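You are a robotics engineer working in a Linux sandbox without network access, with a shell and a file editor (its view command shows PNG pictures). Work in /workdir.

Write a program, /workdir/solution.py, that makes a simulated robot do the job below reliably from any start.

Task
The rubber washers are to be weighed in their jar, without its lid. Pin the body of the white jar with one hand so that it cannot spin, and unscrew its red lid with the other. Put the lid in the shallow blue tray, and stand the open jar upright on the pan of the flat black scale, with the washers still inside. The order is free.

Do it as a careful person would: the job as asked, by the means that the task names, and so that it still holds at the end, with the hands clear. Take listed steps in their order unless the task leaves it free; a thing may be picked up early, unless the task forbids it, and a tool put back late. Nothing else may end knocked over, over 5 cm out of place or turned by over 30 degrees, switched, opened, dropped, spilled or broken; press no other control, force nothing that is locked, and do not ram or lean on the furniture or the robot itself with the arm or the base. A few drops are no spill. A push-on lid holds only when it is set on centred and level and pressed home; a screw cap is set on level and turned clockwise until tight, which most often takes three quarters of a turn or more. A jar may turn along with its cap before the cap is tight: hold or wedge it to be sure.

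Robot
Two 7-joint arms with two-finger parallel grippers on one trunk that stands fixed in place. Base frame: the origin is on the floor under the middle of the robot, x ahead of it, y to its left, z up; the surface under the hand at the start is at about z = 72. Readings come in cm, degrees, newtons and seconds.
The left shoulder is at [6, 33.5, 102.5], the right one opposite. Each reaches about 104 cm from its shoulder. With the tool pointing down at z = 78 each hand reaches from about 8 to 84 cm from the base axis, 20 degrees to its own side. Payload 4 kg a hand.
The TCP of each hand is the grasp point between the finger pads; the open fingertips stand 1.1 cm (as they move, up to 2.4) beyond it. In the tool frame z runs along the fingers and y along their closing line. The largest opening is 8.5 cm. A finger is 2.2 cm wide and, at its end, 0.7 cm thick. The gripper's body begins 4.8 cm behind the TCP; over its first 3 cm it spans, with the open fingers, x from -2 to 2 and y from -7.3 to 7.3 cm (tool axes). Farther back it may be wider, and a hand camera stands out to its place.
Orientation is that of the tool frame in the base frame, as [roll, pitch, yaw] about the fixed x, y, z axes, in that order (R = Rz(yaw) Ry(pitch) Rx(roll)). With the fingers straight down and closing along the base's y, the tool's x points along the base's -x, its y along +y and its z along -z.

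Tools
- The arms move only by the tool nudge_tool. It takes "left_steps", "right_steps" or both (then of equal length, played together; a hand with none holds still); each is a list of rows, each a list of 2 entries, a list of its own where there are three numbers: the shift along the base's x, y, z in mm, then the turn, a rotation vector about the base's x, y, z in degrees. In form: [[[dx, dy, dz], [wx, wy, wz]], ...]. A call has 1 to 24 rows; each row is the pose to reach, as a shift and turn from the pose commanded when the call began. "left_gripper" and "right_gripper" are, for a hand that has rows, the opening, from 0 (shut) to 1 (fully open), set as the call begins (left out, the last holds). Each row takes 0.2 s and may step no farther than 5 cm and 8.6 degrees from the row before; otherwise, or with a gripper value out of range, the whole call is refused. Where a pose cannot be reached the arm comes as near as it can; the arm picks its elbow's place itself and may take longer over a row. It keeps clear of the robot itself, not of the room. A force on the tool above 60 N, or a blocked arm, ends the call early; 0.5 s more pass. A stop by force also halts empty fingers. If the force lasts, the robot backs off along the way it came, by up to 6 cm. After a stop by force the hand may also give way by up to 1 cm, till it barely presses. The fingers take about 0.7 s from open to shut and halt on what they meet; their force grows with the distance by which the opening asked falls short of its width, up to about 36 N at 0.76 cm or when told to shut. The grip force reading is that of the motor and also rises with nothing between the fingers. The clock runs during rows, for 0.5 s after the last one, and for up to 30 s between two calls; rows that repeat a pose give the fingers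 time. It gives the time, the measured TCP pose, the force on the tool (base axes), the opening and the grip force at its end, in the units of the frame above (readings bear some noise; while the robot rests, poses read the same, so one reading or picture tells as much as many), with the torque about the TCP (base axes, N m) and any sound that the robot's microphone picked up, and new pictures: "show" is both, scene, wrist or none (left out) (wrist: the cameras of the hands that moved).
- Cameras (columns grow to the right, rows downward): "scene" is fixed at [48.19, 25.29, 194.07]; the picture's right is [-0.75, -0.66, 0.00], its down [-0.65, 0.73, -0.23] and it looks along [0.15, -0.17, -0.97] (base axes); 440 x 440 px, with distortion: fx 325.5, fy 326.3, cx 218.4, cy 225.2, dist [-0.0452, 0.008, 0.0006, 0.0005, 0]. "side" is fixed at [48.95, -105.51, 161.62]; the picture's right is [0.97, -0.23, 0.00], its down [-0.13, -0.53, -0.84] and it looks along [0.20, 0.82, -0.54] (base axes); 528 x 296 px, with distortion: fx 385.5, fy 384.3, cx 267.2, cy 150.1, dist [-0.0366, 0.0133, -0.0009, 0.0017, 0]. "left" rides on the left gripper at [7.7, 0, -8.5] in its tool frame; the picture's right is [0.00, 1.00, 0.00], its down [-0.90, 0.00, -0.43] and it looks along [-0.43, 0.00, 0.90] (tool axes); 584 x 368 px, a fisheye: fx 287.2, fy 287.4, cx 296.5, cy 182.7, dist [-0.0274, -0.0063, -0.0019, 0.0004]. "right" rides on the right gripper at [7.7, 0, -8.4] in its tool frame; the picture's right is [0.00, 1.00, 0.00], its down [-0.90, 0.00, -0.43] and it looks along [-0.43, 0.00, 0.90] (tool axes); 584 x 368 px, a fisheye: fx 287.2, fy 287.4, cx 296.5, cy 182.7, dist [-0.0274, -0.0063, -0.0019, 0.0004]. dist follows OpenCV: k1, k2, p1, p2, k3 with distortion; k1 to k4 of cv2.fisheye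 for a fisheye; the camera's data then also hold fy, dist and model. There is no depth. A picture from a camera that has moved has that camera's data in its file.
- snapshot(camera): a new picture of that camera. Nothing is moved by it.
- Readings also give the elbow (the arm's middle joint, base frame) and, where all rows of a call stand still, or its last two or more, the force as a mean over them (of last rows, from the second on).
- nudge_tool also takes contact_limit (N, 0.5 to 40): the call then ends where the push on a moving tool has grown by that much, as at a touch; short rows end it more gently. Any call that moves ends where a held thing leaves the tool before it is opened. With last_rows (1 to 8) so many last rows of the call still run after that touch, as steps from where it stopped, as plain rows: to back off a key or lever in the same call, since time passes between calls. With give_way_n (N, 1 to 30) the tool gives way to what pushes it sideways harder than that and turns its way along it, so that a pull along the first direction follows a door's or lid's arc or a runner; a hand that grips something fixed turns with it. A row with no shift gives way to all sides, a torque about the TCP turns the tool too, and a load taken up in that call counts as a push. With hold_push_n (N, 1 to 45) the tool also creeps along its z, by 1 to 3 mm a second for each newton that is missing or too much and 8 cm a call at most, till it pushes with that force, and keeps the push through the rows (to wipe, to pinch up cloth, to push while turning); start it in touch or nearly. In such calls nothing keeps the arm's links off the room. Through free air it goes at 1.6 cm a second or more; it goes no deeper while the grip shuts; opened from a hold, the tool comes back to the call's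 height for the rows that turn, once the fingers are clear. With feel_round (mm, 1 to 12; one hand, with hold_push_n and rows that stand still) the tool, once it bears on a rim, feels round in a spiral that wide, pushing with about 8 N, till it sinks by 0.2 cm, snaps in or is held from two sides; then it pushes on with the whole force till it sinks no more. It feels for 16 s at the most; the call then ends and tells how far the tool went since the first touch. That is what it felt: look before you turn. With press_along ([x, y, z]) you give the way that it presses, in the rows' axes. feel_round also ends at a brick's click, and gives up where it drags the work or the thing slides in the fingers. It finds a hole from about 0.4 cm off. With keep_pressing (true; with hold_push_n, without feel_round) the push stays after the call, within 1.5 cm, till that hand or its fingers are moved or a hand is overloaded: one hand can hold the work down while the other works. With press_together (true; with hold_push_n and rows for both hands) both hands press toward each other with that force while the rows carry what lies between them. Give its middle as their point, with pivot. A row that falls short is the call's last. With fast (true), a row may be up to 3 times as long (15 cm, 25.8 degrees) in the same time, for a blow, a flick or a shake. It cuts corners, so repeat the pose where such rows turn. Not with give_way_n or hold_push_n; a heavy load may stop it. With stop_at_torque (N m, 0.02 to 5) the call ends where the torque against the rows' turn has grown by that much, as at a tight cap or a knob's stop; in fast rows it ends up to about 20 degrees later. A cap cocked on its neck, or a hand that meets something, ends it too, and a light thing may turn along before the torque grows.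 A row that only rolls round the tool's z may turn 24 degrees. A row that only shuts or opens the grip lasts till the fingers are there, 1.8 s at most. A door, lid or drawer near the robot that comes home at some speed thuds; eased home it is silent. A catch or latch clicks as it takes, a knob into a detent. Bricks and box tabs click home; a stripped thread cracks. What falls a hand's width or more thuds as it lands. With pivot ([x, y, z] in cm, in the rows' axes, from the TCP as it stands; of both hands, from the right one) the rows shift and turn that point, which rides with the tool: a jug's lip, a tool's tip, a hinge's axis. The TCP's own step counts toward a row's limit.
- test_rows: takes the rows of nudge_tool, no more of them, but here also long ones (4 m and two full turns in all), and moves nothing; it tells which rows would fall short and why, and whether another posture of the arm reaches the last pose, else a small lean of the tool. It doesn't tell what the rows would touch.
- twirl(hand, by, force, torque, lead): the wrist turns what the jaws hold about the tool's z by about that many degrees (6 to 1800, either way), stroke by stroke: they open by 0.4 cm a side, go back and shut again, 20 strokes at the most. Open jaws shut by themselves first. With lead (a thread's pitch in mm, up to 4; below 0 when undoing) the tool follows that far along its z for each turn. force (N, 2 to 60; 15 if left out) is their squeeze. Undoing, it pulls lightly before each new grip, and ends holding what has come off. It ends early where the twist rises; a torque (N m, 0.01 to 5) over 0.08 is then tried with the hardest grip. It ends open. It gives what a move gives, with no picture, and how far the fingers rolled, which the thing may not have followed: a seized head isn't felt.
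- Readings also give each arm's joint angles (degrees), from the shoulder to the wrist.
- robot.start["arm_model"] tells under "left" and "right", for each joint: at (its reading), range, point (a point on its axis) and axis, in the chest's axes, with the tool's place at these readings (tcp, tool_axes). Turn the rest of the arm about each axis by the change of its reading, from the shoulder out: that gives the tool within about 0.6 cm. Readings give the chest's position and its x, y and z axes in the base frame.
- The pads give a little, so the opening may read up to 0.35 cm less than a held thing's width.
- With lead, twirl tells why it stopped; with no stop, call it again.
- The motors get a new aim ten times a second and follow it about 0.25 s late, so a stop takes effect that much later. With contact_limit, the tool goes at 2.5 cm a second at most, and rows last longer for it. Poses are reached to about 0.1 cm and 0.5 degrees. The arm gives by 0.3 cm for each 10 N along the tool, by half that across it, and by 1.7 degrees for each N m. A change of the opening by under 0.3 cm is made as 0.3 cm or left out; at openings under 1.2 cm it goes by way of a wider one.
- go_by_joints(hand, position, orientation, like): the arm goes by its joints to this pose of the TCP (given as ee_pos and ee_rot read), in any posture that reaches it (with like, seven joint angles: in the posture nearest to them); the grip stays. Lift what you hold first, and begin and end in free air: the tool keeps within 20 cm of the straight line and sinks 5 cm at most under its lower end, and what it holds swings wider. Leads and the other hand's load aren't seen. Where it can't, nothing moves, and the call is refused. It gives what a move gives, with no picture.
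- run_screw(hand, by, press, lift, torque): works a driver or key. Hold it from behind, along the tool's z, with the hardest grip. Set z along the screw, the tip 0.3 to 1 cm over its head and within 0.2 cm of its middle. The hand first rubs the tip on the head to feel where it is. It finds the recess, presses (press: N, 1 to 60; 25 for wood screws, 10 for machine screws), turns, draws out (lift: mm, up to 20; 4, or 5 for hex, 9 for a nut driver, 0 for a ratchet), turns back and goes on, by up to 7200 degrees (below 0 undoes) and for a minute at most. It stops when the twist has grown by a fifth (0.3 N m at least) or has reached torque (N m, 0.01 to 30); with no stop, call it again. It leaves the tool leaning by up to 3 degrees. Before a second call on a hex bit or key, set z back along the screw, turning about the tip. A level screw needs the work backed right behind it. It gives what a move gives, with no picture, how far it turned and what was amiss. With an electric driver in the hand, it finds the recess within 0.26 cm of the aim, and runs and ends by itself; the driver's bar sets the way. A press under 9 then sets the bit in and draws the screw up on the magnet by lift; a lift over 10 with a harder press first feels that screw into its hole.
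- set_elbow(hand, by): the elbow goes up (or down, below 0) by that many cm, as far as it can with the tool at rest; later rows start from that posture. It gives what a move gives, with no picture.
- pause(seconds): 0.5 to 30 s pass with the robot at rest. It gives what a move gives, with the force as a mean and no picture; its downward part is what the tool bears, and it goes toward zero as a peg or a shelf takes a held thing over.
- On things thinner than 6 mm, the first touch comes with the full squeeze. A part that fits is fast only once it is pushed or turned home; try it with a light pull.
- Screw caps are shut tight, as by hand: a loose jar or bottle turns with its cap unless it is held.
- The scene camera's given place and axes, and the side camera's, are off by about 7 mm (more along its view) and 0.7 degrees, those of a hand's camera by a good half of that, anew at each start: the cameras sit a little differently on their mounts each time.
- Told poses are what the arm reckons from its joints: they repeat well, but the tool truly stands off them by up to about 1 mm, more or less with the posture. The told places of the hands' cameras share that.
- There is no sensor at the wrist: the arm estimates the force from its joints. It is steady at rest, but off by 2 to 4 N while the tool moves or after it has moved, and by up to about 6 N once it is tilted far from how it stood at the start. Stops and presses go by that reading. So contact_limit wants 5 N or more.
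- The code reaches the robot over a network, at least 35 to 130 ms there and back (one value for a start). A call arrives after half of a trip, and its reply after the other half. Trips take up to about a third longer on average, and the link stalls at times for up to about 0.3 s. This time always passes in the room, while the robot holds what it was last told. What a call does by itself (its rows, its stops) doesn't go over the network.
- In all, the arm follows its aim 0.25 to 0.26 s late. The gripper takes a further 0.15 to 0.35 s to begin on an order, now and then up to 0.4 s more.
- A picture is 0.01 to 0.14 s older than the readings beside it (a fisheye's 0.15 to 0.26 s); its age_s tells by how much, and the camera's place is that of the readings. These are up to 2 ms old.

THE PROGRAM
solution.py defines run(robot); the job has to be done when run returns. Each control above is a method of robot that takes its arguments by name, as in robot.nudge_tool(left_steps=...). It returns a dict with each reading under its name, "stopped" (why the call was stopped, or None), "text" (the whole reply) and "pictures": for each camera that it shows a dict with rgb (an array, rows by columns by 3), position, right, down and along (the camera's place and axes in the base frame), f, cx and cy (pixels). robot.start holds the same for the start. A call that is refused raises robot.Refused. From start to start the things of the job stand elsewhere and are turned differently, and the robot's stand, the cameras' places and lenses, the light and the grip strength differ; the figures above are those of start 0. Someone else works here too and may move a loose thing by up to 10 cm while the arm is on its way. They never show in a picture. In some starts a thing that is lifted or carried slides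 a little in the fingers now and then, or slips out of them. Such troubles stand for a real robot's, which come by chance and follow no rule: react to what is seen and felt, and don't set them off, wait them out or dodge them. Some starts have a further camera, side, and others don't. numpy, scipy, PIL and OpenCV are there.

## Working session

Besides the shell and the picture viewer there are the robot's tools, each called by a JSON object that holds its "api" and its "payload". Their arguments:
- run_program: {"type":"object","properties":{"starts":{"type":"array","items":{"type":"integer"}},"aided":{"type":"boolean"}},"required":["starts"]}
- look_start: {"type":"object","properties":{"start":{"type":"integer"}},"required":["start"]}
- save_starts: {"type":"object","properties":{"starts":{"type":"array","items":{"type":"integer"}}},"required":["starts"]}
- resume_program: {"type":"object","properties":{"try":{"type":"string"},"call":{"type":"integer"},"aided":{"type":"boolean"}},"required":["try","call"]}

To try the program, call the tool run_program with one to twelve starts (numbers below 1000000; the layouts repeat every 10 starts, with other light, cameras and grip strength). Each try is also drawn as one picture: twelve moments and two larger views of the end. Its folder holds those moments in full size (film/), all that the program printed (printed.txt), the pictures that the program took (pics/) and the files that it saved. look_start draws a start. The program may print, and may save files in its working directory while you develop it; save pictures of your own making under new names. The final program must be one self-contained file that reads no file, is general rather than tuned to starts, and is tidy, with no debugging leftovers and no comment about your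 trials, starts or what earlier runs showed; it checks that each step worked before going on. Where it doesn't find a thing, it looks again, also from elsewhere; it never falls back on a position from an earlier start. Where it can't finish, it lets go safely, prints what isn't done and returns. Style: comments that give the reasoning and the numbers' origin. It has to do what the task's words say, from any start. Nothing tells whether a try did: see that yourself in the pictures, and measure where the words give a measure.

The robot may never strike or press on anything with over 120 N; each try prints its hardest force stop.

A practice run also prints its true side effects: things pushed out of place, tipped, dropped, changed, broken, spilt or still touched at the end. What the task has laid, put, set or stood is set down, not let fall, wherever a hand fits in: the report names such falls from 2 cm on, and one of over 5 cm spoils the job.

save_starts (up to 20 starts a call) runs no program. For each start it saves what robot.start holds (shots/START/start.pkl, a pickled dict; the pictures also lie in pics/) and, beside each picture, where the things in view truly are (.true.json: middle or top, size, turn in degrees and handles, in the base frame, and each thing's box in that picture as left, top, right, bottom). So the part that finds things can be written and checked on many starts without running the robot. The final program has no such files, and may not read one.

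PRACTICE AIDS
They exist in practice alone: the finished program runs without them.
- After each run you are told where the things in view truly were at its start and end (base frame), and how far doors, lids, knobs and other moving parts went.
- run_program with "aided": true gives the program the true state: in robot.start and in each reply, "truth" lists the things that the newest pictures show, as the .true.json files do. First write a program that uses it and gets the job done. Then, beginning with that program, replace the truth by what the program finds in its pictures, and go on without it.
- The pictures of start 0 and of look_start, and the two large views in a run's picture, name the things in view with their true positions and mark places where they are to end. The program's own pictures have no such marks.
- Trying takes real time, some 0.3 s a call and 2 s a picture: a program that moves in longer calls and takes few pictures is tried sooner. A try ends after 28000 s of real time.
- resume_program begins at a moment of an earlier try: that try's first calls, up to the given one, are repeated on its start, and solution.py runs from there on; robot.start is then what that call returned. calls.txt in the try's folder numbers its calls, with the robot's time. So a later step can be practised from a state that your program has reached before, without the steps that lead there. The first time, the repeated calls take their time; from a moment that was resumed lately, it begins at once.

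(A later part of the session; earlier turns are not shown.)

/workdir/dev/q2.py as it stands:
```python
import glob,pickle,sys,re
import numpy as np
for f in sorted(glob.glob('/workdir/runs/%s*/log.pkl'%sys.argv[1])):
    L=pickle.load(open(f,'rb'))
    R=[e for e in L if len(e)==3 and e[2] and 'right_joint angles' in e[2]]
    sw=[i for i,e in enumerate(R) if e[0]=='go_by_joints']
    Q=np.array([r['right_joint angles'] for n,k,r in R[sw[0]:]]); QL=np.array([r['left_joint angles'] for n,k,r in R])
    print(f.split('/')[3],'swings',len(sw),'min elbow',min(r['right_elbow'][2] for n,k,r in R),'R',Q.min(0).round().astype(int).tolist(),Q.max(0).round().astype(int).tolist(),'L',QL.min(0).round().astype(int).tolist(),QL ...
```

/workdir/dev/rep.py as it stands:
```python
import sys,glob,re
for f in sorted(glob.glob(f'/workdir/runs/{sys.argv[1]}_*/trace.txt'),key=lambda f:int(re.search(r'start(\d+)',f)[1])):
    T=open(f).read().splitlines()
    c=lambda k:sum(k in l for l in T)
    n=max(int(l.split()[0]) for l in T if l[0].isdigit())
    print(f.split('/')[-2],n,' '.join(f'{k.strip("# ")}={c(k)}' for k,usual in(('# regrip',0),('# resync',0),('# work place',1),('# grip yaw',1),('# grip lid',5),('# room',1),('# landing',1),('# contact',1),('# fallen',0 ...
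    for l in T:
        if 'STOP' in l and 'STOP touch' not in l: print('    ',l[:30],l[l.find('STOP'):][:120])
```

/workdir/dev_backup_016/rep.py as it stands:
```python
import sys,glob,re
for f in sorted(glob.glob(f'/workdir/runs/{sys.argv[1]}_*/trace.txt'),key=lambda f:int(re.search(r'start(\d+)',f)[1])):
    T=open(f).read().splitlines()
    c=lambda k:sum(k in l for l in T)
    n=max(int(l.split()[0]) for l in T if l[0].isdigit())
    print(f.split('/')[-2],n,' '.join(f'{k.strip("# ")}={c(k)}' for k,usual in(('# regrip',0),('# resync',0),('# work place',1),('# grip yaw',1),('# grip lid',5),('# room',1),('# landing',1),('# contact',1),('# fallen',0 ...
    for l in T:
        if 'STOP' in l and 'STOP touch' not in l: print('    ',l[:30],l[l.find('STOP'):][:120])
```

```bash
cd /workdir/dev; python3 rep.py 021; python3 q2.py 021; echo; awk '/lid place/{f=1} f' ../runs/021_start31/trace.txt | cut -c1-175 | head -90
```

```text
021_start30 135 grip yaw=2 grip lid=6 EXTRA=0 ['False [-0.5, -0.12, 8.06]'] OK
021_start31 180 grip yaw=7 contact=0 EXTRA=0 [] Stopped: the jar could not be gripped. Not done: the open jar on the scale.
021_start32 164 resync=8 grip yaw=5 EXTRA=8 ['True [-0.09, 0.0, 8.02]'] OK
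021_start33 141 grip yaw=3 EXTRA=0 ['True [-0.04, -0.14, 7.96]'] OK
021_start35 113 EXTRA=0 ['False [-0.04, 0.16, 7.98]'] OK
021_start30 swings 1 min elbow 117.01 R [-11, 24, -19, 92, -42, -76, -18] [19, 70, -6, 131, 73, -23, 25] L [-20, 7, -16, 44, -49, 44, -88] [24, 66, 21, 96, 2, 90, 161]
021_start31 swings 6 min elbow 115.89 R [-85, -18, -106, 73, -25, -83, -37] [88, 72, 64, 139, 79, 38, 28] L [-46, -3, -29, 39, -22, 38, -97] [13, 70, -2, 107, 6, 105, 162]
021_start32 swings 1 min elbow 115.29 R [-31, -72, -44, 103, -40, -87, -175] [175, 73, 109, 143, 168, 118, 25] L [-20, -9, -41, 49, -18, 31, -105] [14, 66, -17, 111, 19, 84, 145]
021_start33 swings 1 min elbow 113.78 R [-40, 29, -48, 93, -42, -88, -46] [31, 75, -14, 137, 90, -30, 27] L [2, 19, -33, 41, -46, 43, -84] [27, 69, 11, 88, 11, 92, 143]
021_start35 swings 1 min elbow 116.59 R [-24, 26, -40, 102, -53, -93, -50] [16, 71, -21, 132, 92, -40, 34] L [-12, 0, -24, 49, -38, 35, -88] [21, 66, 2, 104, 4, 92, 156]

  # lid place [53.28, 59.7, 73.99]
76 130.5 l 24 [53.26, 59.75, 79.69] [179.9, 25.1, 50.1] F [1.8, -2.6, -1.3] w 7.96 35 q [-39, 66, -15, 49, 5, 90, -22] 
      TRUE washer jar lid [53.2, 59.6, 79.5] -160.0 0
  # landing 0.99 0.00
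79 134.4 l 10 [53.22, 59.72, 74.82] [-180.0, 25.1, 50.2] F [2.2, -3.7, 0.4] w 7.96 35 q [-39, 70, -16, 50, 6, 85, -22] 
      TRUE washer jar lid [53.2, 59.6, 74.6] -160.0 0
80 137.6 l 16 [53.26, 59.71, 74.0] [180.0, 25.0, 50.2] F [1.5, -1.3, 0.2] w 7.96 34 q [-39, 70, -15, 50, 6, 85, -22] STOP touch
      TRUE washer jar lid [53.3, 59.6, 73.8] -160.0 0
81 139.1 l 9 [53.26, 59.71, 74.0] [180.0, 25.0, 50.2] F [1.7, -1.5, 0.2] w 7.96 35 q [-39, 70, -15, 50, 6, 85, -22] STOP touch
82 139.9 l 1 [53.26, 59.71, 74.0] [180.0, 25.0, 50.2] F [1.7, -1.5, 0.1] w 7.96 35 q [-39, 70, -15, 50, 6, 85, -22] 
83 141.0 l 1 [53.26, 59.71, 74.0] [180.0, 25.0, 50.2] F [1.5, -1.1, -0.3] w 8.51 0 q [-39, 70, -15, 50, 6, 85, -22] 
      TRUE washer jar lid [53.3, 59.6, 73.1] -160.0 0
84 143.0 l 7 [53.26, 59.69, 81.03] [180.0, 25.0, 50.2] F [1.4, -3.4, -3.8] w 8.51 0 q [-39, 65, -15, 49, 5, 91, -22] 
  # lid [53.24, 59.73, 73.92] 0.98 0.99
87 145.1 l 1 [53.26, 59.69, 80.97] [-180.0, 25.0, 50.2] F [1.3, -3.3, -4.0] w 8.51 0 q [-39, 65, -15, 49, 5, 91, -22] 
88 147.3 l 4 [53.28, 59.71, 92.03] [-180.0, 25.0, 50.2] F [2.9, -1.5, -2.0] w 8.51 0 q [-38, 59, -15, 40, 4, 105, -22] 
89 149.9 l 9 [45.01, 45.86, 109.0] [-179.6, -24.9, 17.8] F [1.7, 0.6, -3.1] w 8.51 0 q [-46, -3, -26, 106, -2, 52, 3] 
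  # in hand [0.04, 0.03, -0.05] 0.94
94 153.7 r 3 [58.81, 4.71, 80.8] [-179.9, -68.0, 59.9] F [-2.0, 0.3, -2.7] w 7.79 35 q [-2, 66, -29, 112, 40, -45, 18] 
      TRUE washer jar [59.0, 5.0, 80.4] -69.0 0
95 156.3 r 6 [56.62, -2.64, 80.82] [179.5, -68.1, 33.3] F [-3.1, -0.5, -2.7] w 7.79 34 q [8, 66, -27, 130, 2, -79, 28] 
      TRUE washer jar [56.9, -2.4, 80.5] -97.0 0
96 157.5 r 3 [55.24, -6.97, 80.83] [179.5, -68.1, 33.3] F [-2.6, 1.9, -0.4] w 8.51 0 q [3, 67, -24, 136, 8, -83, 27] 
      TRUE washer jar [64.5, -3.1, 76.0] -82.0 90
  # in hand [-0.04, -0.29, -1.1] 0.25
99 162.2 r 1 [55.22, -7.08, 80.83] [179.4, -68.1, 33.4] F [-1.6, 1.6, -1.5] w 8.51 0 q [3, 67, -24, 136, 8, -83, 27] 
      TRUE washer jar [64.5, -3.5, 76.0] -82.0 90
100 164.0 r 6 [55.24, -7.03, 84.8] [179.5, -68.1, 33.3] F [-2.8, 0.0, -2.5] w 8.51 0 q [2, 59, -26, 138, 6, -78, 26] 
101 165.2 r 3 [55.27, -7.04, 92.82] [179.6, -68.1, 33.2] F [-2.9, -0.8, -2.8] w 8.51 0 q [-1, 43, -32, 139, 0, -64, 23] 
      TRUE washer jar [64.4, -3.0, 76.0] -82.0 90
104 168.7 r 3 [55.2, -7.04, 100.11] [179.5, -68.1, 33.3] F [-2.0, 0.0, -2.1] w 8.51 0 q [-5, 28, -36, 136, -2, -47, 18] 
105 172.0 r 7 [48.0, -21.9, 108.07] [180.0, -35.1, 24.8] F [-1.2, -1.3, -0.1] w 8.51 0 q [-85, 16, -106, 114, 18, 36, -4] 
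      TRUE washer jar [64.4, -2.7, 76.0] -82.0 90
  # rim [52.87, 49.38, 80.24] 0.71 0.92
  # grip yaw 55.00
108 182.1 r 0 [47.48, 41.69, 108.07] [-180.0, -68.0, 54.9] F [-2.7, -0.2, -1.8] w 8.51 0 q [72, 43, 16, 73, -25, -3, 13] 
      TRUE washer jar [64.5, -3.5, 76.0] -82.0 90
109 184.1 r 7 [47.47, 41.69, 88.56] [180.0, -68.2, 54.8] F [-3.6, 0.0, -0.5] w 8.51 0 q [64, 60, 1, 79, -18, -28, 11] 
      TRUE washer jar [64.6, -3.7, 76.0] -82.0 91
112 187.1 r 1 [47.45, 41.67, 88.55] [180.0, -68.0, 54.9] F [-4.0, -0.3, -0.8] w 8.51 0 q [64, 60, 1, 79, -18, -28, 11] 
      TRUE washer jar [64.4, -3.1, 76.0] -82.0 90
113 189.7 r 10 [44.37, 37.13, 92.53] [-179.9, -68.0, 54.8] F [-2.0, 2.5, 0.5] w 8.51 0 q [65, 51, 0, 92, -17, -32, 11] 
      TRUE washer jar [64.5, -3.3, 76.0] -82.0 90
114 191.0 r 3 [42.31, 34.29, 100.49] [-180.0, -68.0, 54.9] F [-2.2, 0.2, -1.2] w 8.51 0 q [67, 39, 2, 98, -21, -26, 14] 
      TRUE washer jar [64.4, -3.0, 76.0] -82.0 90
117 198.2 r 20 [47.99, -22.04, 108.11] [180.0, -34.8, 25.1] F [-1.0, -0.2, -0.8] w 8.51 0 q [85, -16, 63, 116, 19, 37, -5] 
      TRUE washer jar [64.5, -3.3, 76.0] -82.0 90
  # rim [52.77, 49.25, 80.33] 0.72 0.94
  # grip yaw 60.00
120 203.5 r 0 [48.12, 41.11, 108.07] [179.8, -67.9, 60.1] F [-3.5, 0.6, -0.4] w 8.51 0 q [61, 42, 0, 74, -7, -4, 6] 
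      TRUE washer jar [64.5, -3.1, 76.0] -82.0 90
121 205.5 r 7 [48.07, 41.06, 88.65] [179.7, -68.0, 60.1] F [-2.9, 0.8, -0.9] w 8.51 0 q [59, 59, -3, 80, -4, -28, 6] 
      TRUE washer jar [64.5, -3.3, 76.0] -82.0 90
      TRUE washer jar [64.4, -3.0, 76.0] -82.0 90
124 208.5 r 1 [48.08, 41.06, 88.63] [179.7, -67.9, 60.2] F [-2.6, 1.5, -0.7] w 8.51 0 q [59, 59, -3, 80, -4, -27, 6] 
125 211.2 r 10 [45.34, 36.28, 92.63] [179.7, -67.9, 60.1] F [-3.5, 1.3, -2.4] w 8.51 0 q [58, 50, -4, 93, -4, -31, 6] 
      TRUE washer jar [64.4, -2.6, 76.0] -82.0 90
126 212.5 r 3 [43.58, 33.26, 100.62] [179.7, -67.9, 60.1] F [-2.9, -0.7, -0.4] w 8.51 0 q [58, 39, -4, 99, -5, -25, 6] 
      TRUE washer jar [64.4, -3.0, 76.0] -82.0 90
129 219.4 r 19 [48.04, -22.05, 108.1] [-179.9, -35.1, 24.7] F [-1.7, 0.8, -0.8] w 8.51 0 q [36, -6, 26, 116, -11, 36, 22] 
  # rim [52.84, 49.84, 80.05] 0.69 0.90
  # grip yaw 60.00
  # swing refused
132 226.3 r 22 [48.11, 41.74, 94.34] [180.0, -68.0, 60.0] F [-2.5, 0.7, -0.1] w 8.51 0 q [58, 54, -4, 79, -6, -21, 9] 
      TRUE washer jar [64.4, -2.8, 76.0] -82.0 90
133 227.4 r 2 [48.17, 41.72, 88.37] [-180.0, -68.2, 59.9] F [-3.4, 1.7, -1.2] w 8.51 0 q [58, 60, -5, 79, -5, -27, 9] 
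      TRUE washer jar [64.4, -3.0, 76.0] -82.0 90
136 230.4 r 1 [48.15, 41.71, 88.34] [-180.0, -68.1, 59.9] F [-3.5, 1.4, -1.2] w 8.51 0 q [58, 60, -5, 79, -5, -27, 9] 
      TRUE washer jar [64.4, -2.7, 76.0] -82.0 90
137 233.1 r 10 [45.46, 36.92, 92.47] [-179.9, -68.1, 59.9] F [-2.8, 1.2, -3.4] w 8.51 0 q [57, 51, -6, 92, -5, -31, 8] 
      TRUE washer jar [64.4, -3.0, 76.0] -82.0 90
138 234.4 r 3 [43.68, 33.87, 100.27] [-180.0, -68.0, 59.9] F [-2.0, 2.1, -2.2] w 8.51 0 q [57, 40, -6, 98, -7, -26, 9] 
      TRUE washer jar [64.5, -3.5, 76.0] -82.0 90
141 241.2 r 19 [47.99, -22.02, 108.11] [-179.8, -35.0, 25.1] F [-1.0, -0.6, -1.5] w 8.51 0 q [40, -6, 30, 116, -10, 36, 22] 
      TRUE washer jar [64.4, -2.9, 76.0] -82.0 90
  # rim [52.75, 49.36, 80.28] 0.75 0.92
  # grip yaw 55.00
144 246.0 r 0 [47.31, 41.69, 108.08] [180.0, -68.1, 54.9] F [-3.1, -0.8, 0.1] w 8.51 0 q [73, 43, 16, 74, -19, -3, 7] 
      TRUE washer jar [64.4, -2.7, 76.0] -82.0 90
145 248.8 r 7 [47.31, 41.67, 88.61] [180.0, -68.1, 54.9] F [-4.1, 1.1, -1.2] w 8.51 0 q [68, 59, 7, 80, -14, -27, 4] 
      TRUE washer jar [64.5, -3.1, 76.0] -82.0 90
      TRUE washer jar [64.5, -3.5, 76.0] -82.0 90
148 251.8 r 1 [47.31, 41.67, 88.61] [180.0, -68.1, 54.9] F [-4.1, 1.1, -1.3] w 8.51 0 q [68, 59, 7, 80, -14, -27, 4] 
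      TRUE washer jar [64.4, -3.1, 76.0] -82.0 90
149 254.4 r 10 [44.19, 37.17, 92.61] [180.0, -68.1, 54.9] F [-2.3, 2.2, -1.8] w 8.51 0 q [69, 50, 6, 92, -14, -31, 4] 
150 255.7 r 3 [42.16, 34.21, 100.58] [-180.0, -67.9, 54.9] F [-3.7, 2.1, -0.7] w 8.51 0 q [71, 39, 8, 98, -17, -25, 6] 
153 262.9 r 20 [47.97, -22.07, 108.18] [-179.8, -34.9, 24.8] F [-1.3, -0.2, -1.4] w 8.51 0 q [85, -17, 62, 116, 19, 38, -6] 
      TRUE washer jar [64.6, -3.9, 75.9] -82.0 91
  # rim [52.87, 48.95, 80.5] 0.69 0.92
  # grip yaw 60.00
```

```bash
cd /workdir/dev; awk '/lid place/{f=1} f' ../runs/021_start35/trace.txt | cut -c1-175 | tail -32; cat p2_find.py
```

```text
88 145.5 l 7 [63.54, 29.95, 81.0] [180.0, 24.8, 60.0] F [-1.3, 1.9, -1.4] w 8.53 0 q [-8, 60, -2, 57, -18, 79, -47] 
  # lid [63.53, 29.97, 73.88] 0.98 0.99
91 147.7 l 1 [63.51, 29.95, 80.95] [-179.9, 24.9, 60.0] F [-1.3, 1.7, -1.2] w 8.53 0 q [-8, 60, -2, 57, -18, 79, -47] 
92 149.1 l 4 [63.53, 29.97, 92.19] [180.0, 24.8, 60.0] F [-0.5, 0.1, -1.0] w 8.53 0 q [-8, 54, -2, 49, -18, 92, -51] 
93 151.9 l 11 [49.8, 38.83, 108.42] [-179.6, -25.0, 6.3] F [-1.6, 0.1, -2.2] w 8.53 0 q [-11, 1, -3, 104, 0, 50, 2] 
  # in hand [-0.01, 0.05, -0.03] 0.97
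98 155.8 r 3 [53.78, 1.81, 80.94] [179.8, -68.1, 60.1] F [3.3, 2.4, 0.6] w 7.8 44 q [-1, 63, -23, 122, 40, -56, 20] 
      TRUE washer jar [54.0, 2.0, 80.5] -70.0 0
99 158.6 r 10 [59.02, -12.14, 80.95] [-179.7, -67.9, 3.0] F [2.7, 1.5, -0.6] w 7.8 44 q [13, 68, -33, 129, -30, -93, 21] 
      TRUE washer jar [59.4, -12.2, 80.6] -126.0 0
100 160.7 r 7 [59.01, -12.2, 90.21] [-179.6, -67.9, 3.0] F [3.6, 1.4, -0.4] w 7.8 44 q [10, 52, -39, 132, -39, -83, 27] 
      TRUE washer jar [59.4, -12.3, 89.8] -126.0 0
  # scale [78.93, -30.46, 83.9, 182.07] 0.75
  # in hand [-0.0, -0.04, -0.03] 1.00
103 166.8 r 15 [75.35, -27.42, 90.23] [179.5, -68.1, 5.5] F [3.3, -1.0, -0.1] w 7.8 44 q [-18, 53, -33, 114, -10, -51, 31] 
      TRUE washer jar [75.7, -27.5, 89.8] -124.0 0
  # in hand [0.01, -0.01, -0.09] 1.00
106 169.5 r 3 [75.33, -27.38, 89.07] [179.5, -68.1, 5.5] F [3.9, -0.9, 0.5] w 7.8 44 q [-18, 54, -32, 113, -9, -52, 31] 
      TRUE washer jar [75.7, -27.5, 88.7] -124.0 0
107 173.0 r 18 [75.36, -27.37, 88.18] [179.3, -68.1, 5.7] F [3.9, -0.5, 2.1] w 7.8 44 q [-18, 56, -32, 113, -9, -54, 31] STOP touch
      TRUE washer jar [75.7, -27.5, 87.8] -124.0 0
108 174.9 r 9 [75.34, -27.43, 88.17] [179.3, -68.1, 5.7] F [3.5, -0.4, 2.1] w 7.8 44 q [-18, 55, -32, 113, -8, -54, 30] STOP touch
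109 175.7 r 1 [75.34, -27.43, 88.17] [179.4, -68.1, 5.6] F [3.5, -0.6, 1.4] w 7.8 44 q [-18, 55, -32, 113, -8, -54, 30] 
  # contact -0.12
110 177.0 r 1 [75.34, -27.42, 88.16] [179.4, -68.1, 5.6] F [3.5, -0.5, 0.9] w 8.53 0 q [-18, 55, -32, 113, -8, -54, 30] 
111 179.6 r 10 [69.81, -27.87, 92.16] [179.4, -68.1, 5.6] F [2.3, 0.5, 0.1] w 8.53 0 q [-20, 47, -34, 124, -10, -56, 28] 
112 180.8 r 3 [66.34, -28.25, 100.19] [179.2, -68.1, 5.8] F [3.8, 0.1, 0.6] w 8.53 0 q [-24, 32, -38, 128, -15, -46, 27] 
113 183.1 r 8 [57.24, -7.63, 98.2] [179.6, -68.0, 5.1] F [2.6, 1.2, 0.8] w 8.53 0 q [16, 37, -40, 128, -53, -71, 34] 
  # rim [75.69, -27.24, 91.88] 0.94 1.00
  # on pan False [-0.04, 0.16, 7.98]
  # tray [63.03, 40.19, 75.6, 67.34] 0.83 1.00
  # lid [63.32, 30.07, 74.77] 0.92 1.00


# ---------------------------------------------------------------- finding the things
# spot_* searches the whole bench for a template, fit_* measures from that guess, and find_* does both
# and judges the result. The limits there lie between what the thing scores in a clear view (0.8 to 1)
# and what its surroundings score, so that a partly hidden thing still passes. Colours and edges are
# judged by ratios, since the light and the cameras vary.

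class Plan:
    """A level grid of the base frame, onto which pictures are laid as seen from straight above."""

    def __init__(self, low, high, z, cell):
        self.low, self.cell = np.asarray(low, float)[:2], cell
        x, y = (np.arange(a, b + cell / 2, cell) for a, b in zip(self.low, high))
        self.points = np.stack(np.meshgrid(x, y, [z], indexing='ij'), -1)[:, :, 0]

    def lay(self, view):
        """The picture's colours on the grid, and which cells the camera sees."""
        uv = view.project(self.points).astype(np.float32)
        return cv2.remap(view.rgb, uv[..., 0], uv[..., 1], cv2.INTER_LINEAR), view.sees(uv)

    def cells(self, points):
        """The indices of the cells nearest to points."""
        index = np.rint((points[..., :2] - self.low) / self.cell).astype(int)
        return tuple(np.moveaxis(np.clip(index, 0, np.array(self.points.shape[:2]) - 1), -1, 0))

    def offsets(self, radius, yaw=0.0):
        """The places of the cells round a template's middle, in axes turned by yaw."""
        steps = np.arange(-int(radius / self.cell), int(radius / self.cell) + 1) * self.cell
        x, y = np.meshgrid(steps, steps, indexing='ij')
        c, s, _ = heading(yaw)
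        return c * x + s * y, c * y - s * x


def mean_under(image, template):
    """At each cell, the image's mean under a template (a mask) centred there."""
    kernel = template.astype(np.float32)
    return cv2.filter2D(image.astype(np.float32), -1, kernel / kernel.sum(), borderType=cv2.BORDER_CONSTANT)


def peak(score):
    return np.unravel_index(score.argmax(), score.shape)


def is_red(rgb):
    """Red, but not the orange or brown of brass, wood and card, whose green is well above their blue."""
    r, g, b = np.moveaxis(rgb, -1, 0)
    return (r - g > 0.2 * r + 8) & (g - b < 0.25 * (r - g))


def is_blue(rgb):
    r, _, b = np.moveaxis(rgb, -1, 0)
    return b - r > 0.24 * b + 5


def log_light(level):
    """Brightness on a scale of ratios; the added 15 keeps the grain of black parts small."""
    return np.log(level + 15)


def fit_outline(view, passes, outline, x, spread, line=False):
    """Adjust the numbers x till their outline lies on the picture's edges; also gives which points fit.

    Each pass is a signal that rises outward, by about 1 a pixel at a clear edge, and how many pixels to
    search. outline(x, base) decides by base which sides face the camera, so that this stays the same
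    within a pass. spread is how far each number may be off its guess. Far misses count little.
    """
    guess = x = np.asarray(x, float)
    for signal, reach in passes:
        uv, normals = outline_normals(view.project, *outline(x, x))
        offset, strength = find_edges(signal, uv, normals, reach, line)
        seen = view.sees(uv) & view.sees(uv + offset[:, None] * normals)
        weight, usual_miss, base = seen * np.clip(strength, 0, 1), max(0.5, reach / 6), x

        def misses(y):
            return ((view.project(outline(y, base)[0]) - uv) * normals).sum(1) - offset

        def misfit(y):
            miss = misses(y) / usual_miss
            damped = usual_miss * np.sign(miss) * np.sqrt(np.log1p(miss ** 2))
            return np.r_[weight * damped, 0.5 * (y - guess) / spread]

        x = least_squares(misfit, x, max_nfev=15).x
    return x, seen & (np.abs(misses(x)) < 1.2) & (strength > 0.4)


def axis_of(x):
    """The axis of a disc x = (middle, slope along x, slope along y)."""
    return unit(np.array([x[3], x[4], 1.0]))


def circle(centre, axis, radius, count=72):
    """Points round a circle, with the directions along it and outward."""
    first = unit(np.cross([0.0, 1.0, 0.0], axis))
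    angles = np.linspace(0, 2 * np.pi, count, endpoint=False)[:, None]
    out = np.cos(angles) * first + np.sin(angles) * np.cross(axis, first)
    return centre + radius * out, np.cross(axis, out), out


def rectangle(x, half, corner):
    """Points on a level rectangle x = (middle, yaw), short of its corners, with the directions along and out."""
    points, along, out = [], [], []
    for side in range(4):
        normal, tangent = heading(x[3] + 90 * side), heading(x[3] + 90 * side + 90)
        length = half[(side + 1) % 2] - corner
        points.append(x[:3] + half[side % 2] * normal + np.linspace(-length, length, 24)[:, None] * tangent)
        along.append(np.tile(tangent, (24, 1)))
        out.append(np.tile(normal, (24, 1)))
    return [np.concatenate(p) for p in (points, along, out)]


def facing(view, points, _, out):
    """The sine of the angle at which the camera sees the wall under each point of an outline."""
    return (unit(view.position - points) * out).sum(1)


def spot_lid(view, z):
    """Where on the level z a red disc of the lid's size shows with no red round it, and how well (up to 1)."""
    plan = Plan(*BENCH, z, 0.4)
    rgb, seen = plan.lay(view)
    red = is_red(rgb) & seen
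    off_rim = np.hypot(*plan.offsets(LID_R + 3)) - LID_R
    score = mean_under(red, off_rim < -0.5) - 1.5 * mean_under(red, (off_rim > 1.5) & (off_rim < 3))
    score = cv2.GaussianBlur(score, (0, 0), 1.5)
    return plan.points[peak(score)], score.max()


def fit_lid(view, top, axis=UP, height_spread=1.0, tilt_spread=0.05):
    """The middle of the lid's top and its axis, from its red outline; with the share of that which fits."""
    def outline(x, base):
        points, along, out = circle(x[:3], axis_of(x), LID_R)
        # Toward the camera the outline is the wall's foot, unless the ribbed wall is seen at under
        # 20 degrees: then it looks dark, and the red ends at the top's edge all round.
        sine = facing(view, *circle(base[:3], axis_of(base), LID_R))
        wall = (sine > 0) & (sine.max() > 0.35)
        return points - np.where(wall[:, None], LID_H * axis_of(x), LID_BEVEL * (out + axis_of(x))), along, out

    # The hue ignores shading and draws the outline in from afar; the plain difference places it exactly.
    red, green, _ = np.moveaxis(cv2.GaussianBlur(view.rgb, (0, 0), 0.7), -1, 0)
    hue, plain = (green - red) / (red + 30) / 0.05, (green - red) / 6.0
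    passes = [(signal, max(2.5, reach * view.pixels_per_cm(top)))
              for signal, reach in ((hue, 1.2), (hue, 0.6), (plain, 0.2), (plain, 0.12))]
    x, fits = fit_outline(view, passes, outline, np.r_[top, axis[:2] / axis[2]],
                          [3, 3, height_spread, tilt_spread, tilt_spread])
    return x[:3], axis_of(x), fits.mean()


def find_lid(view, levels, near=False):
    """The middle of the lid's top, if it shows at one of these heights. Only a near view measures the height."""
    for z in levels:
        guess, score = spot_lid(view, z - 0.5)
        if score > 0.6:
            top, _, fits = fit_lid(view, np.r_[guess[:2], z], UP, *((1.0, 0.05) if near else (0.01, 5e-4)))
            note('lid', top, score, fits)
            if fits > 0.55:
                return top
    return None


def lid_pose(view, top):
    """The top's middle and the axis of a lid that may lie aslant; under 5 degrees it counts as level."""
    # A tilted disc has two poses with much the same outline, so tilts of 25 degrees are tried all round.
    guesses = [UP] + [unit(UP + 0.45 * heading(a)) for a in range(0, 360, 60)]
    seen, axis, _ = max((fit_lid(view, top, guess, tilt_spread=0.3) for guess in guesses),
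                        key=lambda fit: fit[2] - 0.1 * flat(fit[1]))
    return (seen, axis) if flat(axis) > 0.09 else (top, UP)


def spot_rim(view, z):
    """Where on the level z a thin bright ring of the open jar's size shows, and how well (up to 1)."""
    plan = Plan(*BENCH, z, 0.25)
    rgb, seen = plan.lay(view)
    light = log_light(rgb.min(2)) * seen
    a, b = plan.offsets(5)
    off_rim, sector = np.hypot(a, b) - RIM_R, np.degrees(np.arctan2(b, a)) % 360 // 30
    score = 0
    for k in range(12):  # Each sector's vote is capped, so that one strong straight edge cannot win.
        inside, rim, outside = (mean_under(light, (sector == k) & (np.abs(off_rim - r) < 0.2))
                                for r in (-0.7, 0, 0.7))
        score = score + (np.clip((rim - inside) / 0.15, -1, 1) + np.clip((rim - outside) / 0.15, -1, 1)) / 24
    return plan.points[peak(score)], score.max()


def fit_rim(view, top, height_spread=1.0, tilt_spread=0.05):
    """The middle of the open jar's rim, a white line 0.2 cm wide, with the share of it that fits."""
    cm, light = view.pixels_per_cm(top), log_light(view.rgb.min(2))
    light = cv2.GaussianBlur(light, (0, 0), max(0.5, 0.06 * cm))
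    crest = (cv2.GaussianBlur(light, (0, 0), 0.5) - cv2.GaussianBlur(light, (0, 0), max(1.5, 0.2 * cm))) / 0.03
    passes = [(crest, max(2.0, reach * cm)) for reach in (1.0, 0.5, 0.2, 0.1)]
    x, fits = fit_outline(view, passes, lambda x, _: circle(x[:3], axis_of(x), RIM_R), np.r_[top, 0, 0],
                          [3, 3, height_spread, tilt_spread, tilt_spread], line=True)
    return x[:3], fits.mean()


def find_rim(view, levels, near=False):
    """The middle of the open jar's rim, if it shows upright at one of these heights."""
    for z in levels:
        guess, score = spot_rim(view, z)
        if score > 0.62:
            top, fits = fit_rim(view, guess, 1.0 if near else 0.01)
            note('rim', top, score, fits)
            if fits > 0.85:  # White has no telling colour, so nearly the whole ring is asked for.
                return top
    return None


def spot_tray(view, z):
    """The tray-sized rectangle (middle, yaw) on the level z that best holds the blue, and how well (up to 1)."""
    plan = Plan(*BENCH, z, 0.7)
    rgb, seen = plan.lay(view)
    blue = is_blue(rgb) & seen
    guesses = []
    for yaw in range(0, 180, 4):
        a, b = plan.offsets(26, yaw)
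        outside = np.maximum(np.abs(a) - TRAY_HALF[0], np.abs(b) - TRAY_HALF[1])
        # Fittings hide part of the floor, so the band along the walls counts most.
        score = (0.4 * mean_under(blue, outside < 0) + 0.6 * mean_under(blue, (outside < 0) & (outside > -3))
                 - mean_under(blue, (outside > 0) & (outside < 3)))
        guesses.append((np.r_[plan.points[peak(score)], yaw], score.max()))
    return max(guesses, key=lambda guess: guess[1])


def fit_tray(view, tray):
    """The tray's rim (middle, yaw) from its blue outline, with the share of that which fits."""
    def outline(x, base):  # x[4] lets the outline grow a little, as blur makes it do.
        points, along, out = rectangle(x, TRAY_HALF, 1.0)
        wall = facing(view, *rectangle(base, TRAY_HALF, 1.0)) > 0
        return points + x[4] * out - wall[:, None] * TRAY_RIM * UP, along, out

    red, _, blue = np.moveaxis(cv2.GaussianBlur(view.rgb, (0, 0), 0.8), -1, 0)
    hue = (red - blue) / (blue + 30) / 0.04
    passes = [(hue, max(2.5, reach * view.pixels_per_cm(tray))) for reach in (2, 1, 0.4)]
    x, fits = fit_outline(view, passes, outline, np.r_[tray, 0], [2, 2, 0.01, 5, 0.1])
    return x[:4], fits.mean()


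def find_tray(view, table):
    """The tray's rim (middle, yaw), if it shows."""
    guess, score = spot_tray(view, table + TRAY_RIM)
    if score > 0.5:
        tray, fits = fit_tray(view, guess)
        note('tray', tray, score, fits)
        if fits > 0.55:
            return tray
    return None


def in_tray(tray, points):
    """How far points lie inside the tray's rim (below 0: outside)."""
    offset = points - tray[:3]
    return np.minimum(TRAY_HALF[0] - np.abs(offset @ heading(tray[3])),
                      TRAY_HALF[1] - np.abs(offset @ heading(tray[3] + 90)))


def tray_room(views, tray):
    """A plan of the tray's floor, and at each cell the distance to the nearest wall or thing in the tray."""
    plan = Plan(tray[:2] - 24, tray[:2] + 24, tray[2] - TRAY_RIM + TRAY_FLOOR, 0.25)
    bare = np.zeros(plan.points.shape[:2], bool)
    for view in views:  # Floor that any view shows blue is bare; in the others it lay behind something.
        rgb, seen = plan.lay(view)
        bare |= is_blue(cv2.GaussianBlur(rgb, (0, 0), 1.0)) & seen
    bare = cv2.medianBlur(bare.astype(np.uint8), 3) & (in_tray(tray, plan.points) > 0.3)
    return plan, cv2.distanceTransform(bare, cv2.DIST_L2, 5) * plan.cell


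def spot_scale(view, z):
    """The six likeliest places (middle, yaw toward the display) of a dark slab with a lit display at z."""
    plan = Plan(*BENCH, z, 0.5)
    rgb, seen = plan.lay(view)
    light = log_light(rgb.mean(2))
    # Fully dark is half the bench's brightness; fully lit is 2.5 times that close by, and not reddish.
    dark = np.clip((np.median(light[seen]) - light) / 0.7, 0, 1) * seen
    lit = np.clip((light - cv2.erode(light, np.ones((9, 9)))) / 0.9, 0, 1) * (rgb[..., 1] >= rgb[..., 0] - 4) * seen
    scores = []
    for yaw in range(0, 360, 6):
        a, b = plan.offsets(16, yaw)
        outside = np.maximum(np.abs(a) - SCALE_HALF[0], np.abs(b) - SCALE_HALF[1])
        off_display = np.maximum(np.abs(a - DISPLAY_AT) - DISPLAY_HALF[0], np.abs(b) - DISPLAY_HALF[1])
        slab = (mean_under(dark, (outside < -0.5) & (off_display > 0.5))
                - 0.7 * mean_under(dark, (outside > 0) & (outside < 2)))
        display = (mean_under(lit, off_display < 0)
                   - mean_under(lit, (off_display > 0.7) & (off_display < 2) & (outside < -0.5)))
        scores.append(np.maximum(slab, 0) * np.maximum(display, 0))
    scores, guesses = np.array(scores), []
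    for _ in range(6):  # Shadows and other black things score too; the outline tells them apart.
        k, i, j = peak(scores)
        guesses.append(np.r_[plan.points[i, j], 6 * k])
        scores[np.arange(k - 4, k + 5) % len(scores), max(i - 8, 0):i + 9, max(j - 8, 0):j + 9] = 0
    return guesses


def fit_scale(view, scale):
    """The scale's top (middle, yaw) from the outlines of slab and display, with the mean share that fits."""
    def outline(x, base):
        points, along, out = rectangle(x, SCALE_HALF, 2.5)
        wall = facing(view, *rectangle(base, SCALE_HALF, 2.5)) > 0  # The black top plate is 0.3 thick.
        display = x[:4] + np.r_[DISPLAY_AT * heading(x[3]), 0]
        lit, lit_along, lit_out = (p[::2] for p in rectangle(display, DISPLAY_HALF, 0.3))
        out = np.r_[out, -lit_out]
        return np.r_[points - wall[:, None] * 0.3 * UP, lit] + x[4] * out, np.r_[along, lit_along], out

    light = log_light(cv2.GaussianBlur(view.rgb, (0, 0), 0.7).mean(2)) / 0.1
    passes = [(light, max(2.0, reach * view.pixels_per_cm(scale))) for reach in (1.2, 0.8, 0.4)]
    x, fits = fit_outline(view, passes, outline, np.r_[scale, 0], [2, 2, 0.01, 5, 0.03])
    slab, display = np.split(fits, [4 * 24])
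    return x[:4], (slab.mean() + display.mean()) / 2


def find_scale(view, table):
    """The scale's top (middle, yaw), if it shows."""
    for guess in spot_scale(view, table + SCALE_TOP):
        scale, fits = fit_scale(view, guess)
        if fits > 0.6:
            note('scale', scale, fits)
            return scale
    return None


def clutter(views, plan):
    """How strongly each cell shows sharp edges, which things have, and bare table and soft shadows lack.

    The median over the views drops what only one of them shows there; an unseen cell counts as taken.
    """
    maps = []
    for view in views:
        rgb, seen = plan.lay(view)
        light = log_light(rgb)
        detail = np.abs(cv2.GaussianBlur(light, (0, 0), 0.7) - cv2.GaussianBlur(light, (0, 0), 1.6)).max(2)
        maps.append(np.ma.masked_array(cv2.dilate(detail, np.ones((5, 5))), ~seen))
    return np.ma.median(np.ma.stack(maps), 0).filled(1.0)
```

```bash
cd /workdir/dev; awk '/lid place/{f=1} f' ../runs/021_start32/trace.txt | grep -v " l [0-9]" | cut -c1-230 | sed -n 5,100p; cat replay.py collect.py lib.py
```

```text
      TRUE washer jar lid [46.0, 20.4, 73.8] -141.0 0
      TRUE washer jar lid [46.0, 20.5, 73.1] -140.0 0
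  # lid [45.87, 20.54, 73.91] 0.97 0.94
  # in hand [0.01, -0.01, -0.15] 0.97
99 154.1 r 3 [54.86, 0.68, 80.83] [-179.5, -68.0, 59.5] F [0.5, 0.1, 0.0] w 7.81 36 q [7, 60, -9, 121, 45, -63, 7] 
      TRUE washer jar [55.0, 1.0, 80.4] -70.0 0
100 157.3 r 13 [60.44, -16.81, 80.77] [-179.9, -67.9, -1.7] F [0.6, 0.0, -0.1] w 7.81 36 q [18, 63, -20, 130, -32, -87, 9] 
      TRUE washer jar [60.8, -16.8, 80.3] -131.0 0
101 158.6 r 4 [63.73, -19.93, 80.82] [-179.9, -67.9, -1.7] F [-0.8, -0.1, 0.8] w 8.51 0 q [13, 62, -16, 127, -26, -81, 10] 
      TRUE washer jar [62.9, -19.3, 76.0] -153.0 0
  # mount right [-0.21, -0.14, -0.1] 0.86
  # scale [78.95, -35.92, 83.92, 180.36] 0.73
  # in hand [-0.76, -0.43, -0.05] 0.22
104 163.0 r 1 [63.7, -19.93, 80.8] [-179.9, -67.9, -1.7] F [-0.7, -0.2, 0.6] w 8.51 0 q [13, 62, -16, 127, -26, -81, 10] 
105 164.8 r 6 [63.67, -19.88, 84.85] [-179.9, -67.8, -1.7] F [1.2, -0.5, -1.5] w 8.51 0 q [12, 55, -17, 129, -28, -77, 12] 
106 165.9 r 3 [63.7, -19.92, 92.85] [-179.9, -68.0, -1.6] F [-0.5, -0.4, 0.3] w 8.51 0 q [11, 41, -20, 130, -33, -65, 18] 
  # mount right [-0.21, -0.14, -0.1] 0.85
  # rim [63.65, -23.4, 91.43] 0.70 0.31
109 170.7 r 3 [63.72, -19.9, 100.15] [-179.9, -68.1, -1.7] F [0.2, 0.8, -0.8] w 8.51 0 q [10, 28, -20, 128, -40, -52, 25] 
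110 174.8 r 7 [47.98, -22.06, 108.11] [-179.9, -35.1, 24.6] F [1.2, 0.5, 0.8] w 8.51 0 q [48, -7, 36, 116, -7, 36, 18] 
  # mount right [-0.2, -0.14, -0.1] 0.85
  # rim [62.98, -19.27, 80.01] 0.82 0.97
  # grip yaw -10.00
  # swing refused
113 184.3 r 8 [53.37, -18.09, 89.98] [-179.6, -65.0, -7.4] F [-1.7, 0.1, -0.4] w 8.51 0 q [175, -72, 109, 142, 132, 117, -142] 
    EXTRA ['right hand out of reach, approached as far as the arm can: row 8 (row 8: joint 1, 6 at its end (1 is at the shoulder); short by 1.8 cm and 4.0 degrees)']
  # resync 1.77 4.22
114 185.1 r 2 [53.47, -18.12, 89.93] [-179.6, -65.0, -7.4] F [-2.4, -0.3, -0.6] w 8.51 0 q [175, -72, 109, 142, 132, 117, -142] 
    EXTRA ['right hand out of reach, approached as far as the arm can: row 1 (row 1: joint 1, 6 at its end (1 is at the shoulder); short by 0.8 cm and 2.0 degrees)']
  # resync 1.71 4.22
115 185.9 r 2 [53.55, -18.18, 89.77] [-179.6, -65.0, -7.3] F [-1.8, -0.4, 0.0] w 8.51 0 q [175, -72, 109, 142, 133, 117, -141] 
    EXTRA ['right hand out of reach, approached as far as the arm can: row 1 (row 1: joint 1, 6 at its end (1 is at the shoulder); short by 0.8 cm and 2.0 degrees)']
  # resync 1.57 4.29
  # mount right [-0.21, -0.14, -0.1] 0.85
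  # rim [62.94, -19.31, 80.06] 0.96 1.00
118 189.3 r 1 [53.55, -18.17, 89.79] [-179.6, -65.0, -7.4] F [-1.8, -0.3, 0.0] w 8.51 0 q [175, -72, 109, 142, 133, 117, -141] 
119 190.1 r 10 [53.38, -18.23, 90.06] [-179.5, -65.0, -7.4] F [0.4, -0.7, 1.3] w 8.51 0 q [175, -72, 109, 142, 132, 117, -142] 
    EXTRA ['right hand out of reach, approached as far as the arm can: row 1 (row 1: joint 1, 6 at its end (1 is at the shoulder); short by 0.4 cm and 0.0 degrees)']
120 192.0 r 3 [49.96, -17.61, 98.04] [-179.6, -65.0, -7.3] F [-0.5, -0.2, 0.8] w 8.51 0 q [175, -60, 93, 143, 113, 118, -140] 
  # resync 6.53 4.29
  # mount right [-0.21, -0.14, -0.1] 0.85
  # rim [62.93, -19.29, 80.11] 0.92 1.00
  # grip yaw -10.00
123 196.1 r 4 [49.87, -17.52, 108.16] [179.9, -68.1, -10.2] F [-0.2, 0.3, -0.9] w 8.51 0 q [167, -36, 89, 134, 102, 98, -132] 
  # swing refused
124 198.3 r 7 [51.51, -17.66, 100.6] [179.9, -68.2, -10.1] F [0.1, -0.2, -0.2] w 8.51 0 q [175, -58, 94, 139, 114, 118, -138] 
    EXTRA ['right hand out of reach, approached as far as the arm can: row 3 (row 3: joint 1, 6 at its end (1 is at the shoulder); short by 0.9 cm and 0.0 degrees)']
  # resync 12.38 0.28
  # mount right [-0.21, -0.14, -0.1] 0.85
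  # rim [62.97, -19.27, 80.2] 0.91 1.00
127 201.8 r 1 [51.51, -17.66, 100.6] [179.9, -68.2, -10.1] F [0.1, -0.1, -0.2] w 8.51 0 q [175, -58, 94, 139, 114, 118, -138] 
128 203.0 r 10 [50.47, -17.61, 101.52] [-178.6, -67.8, -11.0] F [-0.9, -1.3, 0.4] w 8.51 0 q [175, -56, 91, 140, 111, 118, -139] 
    EXTRA ['right hand out of reach, approached as far as the arm can: row 3 (row 3: joint 1, 6 at its end (1 is at the shoulder); short by 0.7 cm and 0.0 degrees)']
129 204.9 r 3 [47.11, -17.02, 109.45] [-178.7, -67.7, -11.0] F [-0.1, 1.1, -0.6] w 8.51 0 q [166, -31, 85, 135, 96, 97, -133] 
  # resync 5.54 0.61
  # mount right [-0.21, -0.14, -0.1] 0.85
  # rim [62.9, -19.32, 80.26] 0.85 1.00
  # grip yaw -10.00
  # swing refused
132 209.3 r 8 [48.94, -17.27, 103.67] [-179.9, -67.6, -10.0] F [0.3, -0.3, 0.9] w 8.51 0 q [175, -47, 92, 139, 104, 110, -140] 
    EXTRA ['right hand out of reach, approached as far as the arm can: row 3 (row 3: joint 1 at its end (1 is at the shoulder); short by 2.2 cm and 0.0 degrees)']
  # resync 15.84 0.41
  # mount right [-0.21, -0.14, -0.1] 0.85
  # rim [62.92, -19.28, 80.24] 0.86 1.00
135 212.9 r 1 [48.94, -17.27, 103.7] [-179.9, -67.6, -10.0] F [0.4, -0.4, 0.9] w 8.51 0 q [175, -47, 92, 139, 104, 110, -140] 
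136 213.8 r 10 [48.42, -17.37, 104.09] [-178.7, -67.8, -11.2] F [0.6, -0.8, -0.2] w 8.51 0 q [175, -41, 96, 139, 103, 103, -142] 
    EXTRA ['right hand out of reach, approached as far as the arm can: row 2 (row 2: joint 1 at its end (1 is at the shoulder); short by 0.7 cm and 0.0 degrees)']
137 215.0 r 3 [44.89, -16.69, 112.14] [-178.7, -67.7, -11.2] F [2.2, 0.4, -0.1] w 8.51 0 q [160, -24, 78, 133, 89, 92, -129] 
  # resync 6.05 0.57
  # mount right [-0.21, -0.14, -0.1] 0.85
  # rim [63.01, -19.25, 80.17] 0.88 1.00
  # grip yaw -10.00
  # swing refused
140 225.7 r 9 [53.74, -17.56, 88.51] [179.3, -67.9, -9.6] F [-0.5, -2.0, -0.1] w 8.51 0 q [32, 49, -19, 137, 123, 82, -175] 
  # mount right [-0.21, -0.14, -0.1] 0.85
  # rim [62.92, -19.32, 80.09] 0.95 1.00
143 230.0 r 5 [57.12, -18.33, 80.44] [179.2, -68.0, -9.5] F [0.1, 1.9, 0.9] w 8.51 0 q [24, 65, -22, 130, 133, 91, -175] 
  # mount right [-0.21, -0.14, -0.1] 0.85
  # rim [62.94, -19.32, 79.99] 0.96 1.00
146 236.1 r 14 [62.62, -19.31, 76.34] [179.3, -68.0, -9.6] F [-2.1, -0.7, 0.5] w 8.51 0 q [12, 73, -28, 121, 143, 92, -164] 
  # mount right [-0.21, -0.15, -0.1] 0.85
  # rim [62.99, -19.29, 80.0] 0.88 0.97
149 240.7 r 1 [62.57, -19.27, 76.36] [179.3, -67.9, -9.6] F [-2.0, -0.7, 0.5] w 7.95 35 q [12, 73, -28, 121, 143, 92, -164] 
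150 243.2 r 10 [62.53, -19.24, 90.3] [179.3, -67.9, -9.6] F [-0.7, 1.1, 0.1] w 7.95 36 q [8, 51, -36, 126, 132, 82, -154] 
      TRUE washer jar [62.9, -19.3, 89.9] -154.0 0
151 244.2 r 2 [61.23, -17.18, 90.26] [179.9, -68.0, -1.9] F [1.1, -0.1, 0.8] w 7.95 36 q [6, 51, -36, 131, 141, 81, -154] 
      TRUE washer jar [61.6, -17.2, 89.9] -145.0 0
  # scale [78.97, -35.8, 83.89, 181.12] 0.82
  # in hand [0.02, 0.01, -0.04] 0.97
154 250.8 r 18 [80.36, -35.8, 90.25] [-179.7, -68.0, -2.2] F [0.9, 0.0, 0.4] w 7.95 36 q [-25, 56, -36, 104, 167, 45, -143] 
      TRUE washer jar [80.7, -35.8, 89.9] -145.0 0
  # in hand [0.02, -0.05, 0.0] 1.00
157 253.3 r 3 [80.39, -35.68, 89.03] [-179.8, -68.0, -2.2] F [0.7, 0.0, 1.2] w 7.95 35 q [-25, 58, -36, 104, 168, 46, -143] 
      TRUE washer jar [80.7, -35.7, 88.7] -145.0 0
158 256.8 r 18 [80.43, -35.67, 88.17] [-180.0, -68.0, -1.9] F [-0.1, -0.3, 2.0] w 7.95 36 q [-25, 59, -36, 103, 168, 47, -143] STOP touch
      TRUE washer jar [80.8, -35.7, 87.8] -145.0 0
import pickle
from common import *
exec(open('/workdir/dev/p1_geom.py').read()+open('/workdir/dev/p2_find.py').read())
def shots(run):
    """all snapshots of a run: list of dict(n, cam, pic, pos, R, truth, w)"""
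    L=pickle.load(open(f'/workdir/runs/{run}/log.pkl','rb')); out=[]; last=None; n=0; tr={}
    for name,kw,r in L:
        if name in('note','start'): continue
        n+=1
        if 'left_ee_pos' in r: last=r
        for t in r.get('truth') or []: tr={**tr,t['name']:t}
        if name=='snapshot':
            c=kw['camera']; d=dict(n=n,cam=c,pic=r['pictures'][c],truth=tr)
            if c in('left','right') and last:
                d['pos']=np.array(last[c+'_ee_pos']); d['R']=Rotation.from_euler('xyz',last[c+'_ee_rot'],degrees=True).as_matrix(); d['w']=last[c+'_grip_width']
            out.append(d)
    return out
def mounted(S,cam):
    op=[d for d in S if d['cam']==cam and d['w']>8.45]; d=op[0]; v=View(d['pic'])
    m=calibrate_mount([View(e['pic']) for e in op[:4]],(v.position-d['pos'])@d['R'],d['R'].T@v.axes)
    for d in S:
        if d['cam']==cam: d['view']=View(d['pic'],d['pos']+d['R']@m[0],d['R']@m[1])
        elif d['cam'] in('scene','side'): d['view']=View(d['pic'])
    return m
def draw(view,pts,z=2,col=(0,255,0),im=None):
    if im is None: im=cv2.resize(view.rgb.astype(np.uint8),None,fx=z,fy=z,interpolation=cv2.INTER_CUBIC)
    for u,v in view.project(pts): cv2.circle(im,(int((u+.5)*z),int((v+.5)*z)),1,col,-1)
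    return im
def note(*a): pass
def first_views(run):
    s=pickle.load(open(f'/workdir/runs/{run}/log.pkl','rb'))[0][2]; out=[]
    for h in ('right','left'):
        c=s['pictures'][h]; v=View(c)
        R=Rotation.from_euler('xyz',s[h+'_ee_rot'],degrees=True).as_matrix(); p=np.array(s[h+'_ee_pos'])
        pos,ax=calibrate_mount([v],(v.position-p)@R,R.T@v.axes)[:2]; out.append(View(c,p+R@pos,R@ax))
    return out+[View(s['pictures'][c]) for c in ('scene','side') if c in s['pictures']]
from replay import *
import os
out=[]
for r in sorted(glob.glob('/workdir/runs/01[3456]_*')):
    run=os.path.basename(r)
    S=shots(run); mounted(S,'right'); mounted(S,'left')
    for d in S:
        if d['cam'] in('left','right') and 'washer jar lid' in d['truth']:
            v=d['view']; t=d['truth']['washer jar lid']; T=np.array(t['centre'])
            if np.linalg.norm(T-v.position)<32 and v.sees(v.project(T),30):
                out.append(dict(run=run,n=d['n'],cam=d['cam'],pic=d['pic'],position=v.position,axes=v.axes,lid=t,jar=d['truth'].get('washer jar'),w=d['w'],pos=d['pos'],R=d['R']))
pickle.dump(out,open('lidviews.pkl','wb')); print(len(out))
exec(open('/workdir/dev/p1_geom.py').read()+open('/workdir/dev/p2_find.py').read())
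def wrist(s,h):
    c=s['pictures'][h]; v=View(c)
    R=Rotation.from_euler('xyz',s[h+'_ee_rot'],degrees=True).as_matrix(); p=np.array(s[h+'_ee_pos'])
    pos,ax=calibrate_mount([v],(v.position-p)@R,R.T@v.axes)[:2]
    return View(c,p+R@pos,R@ax)
```

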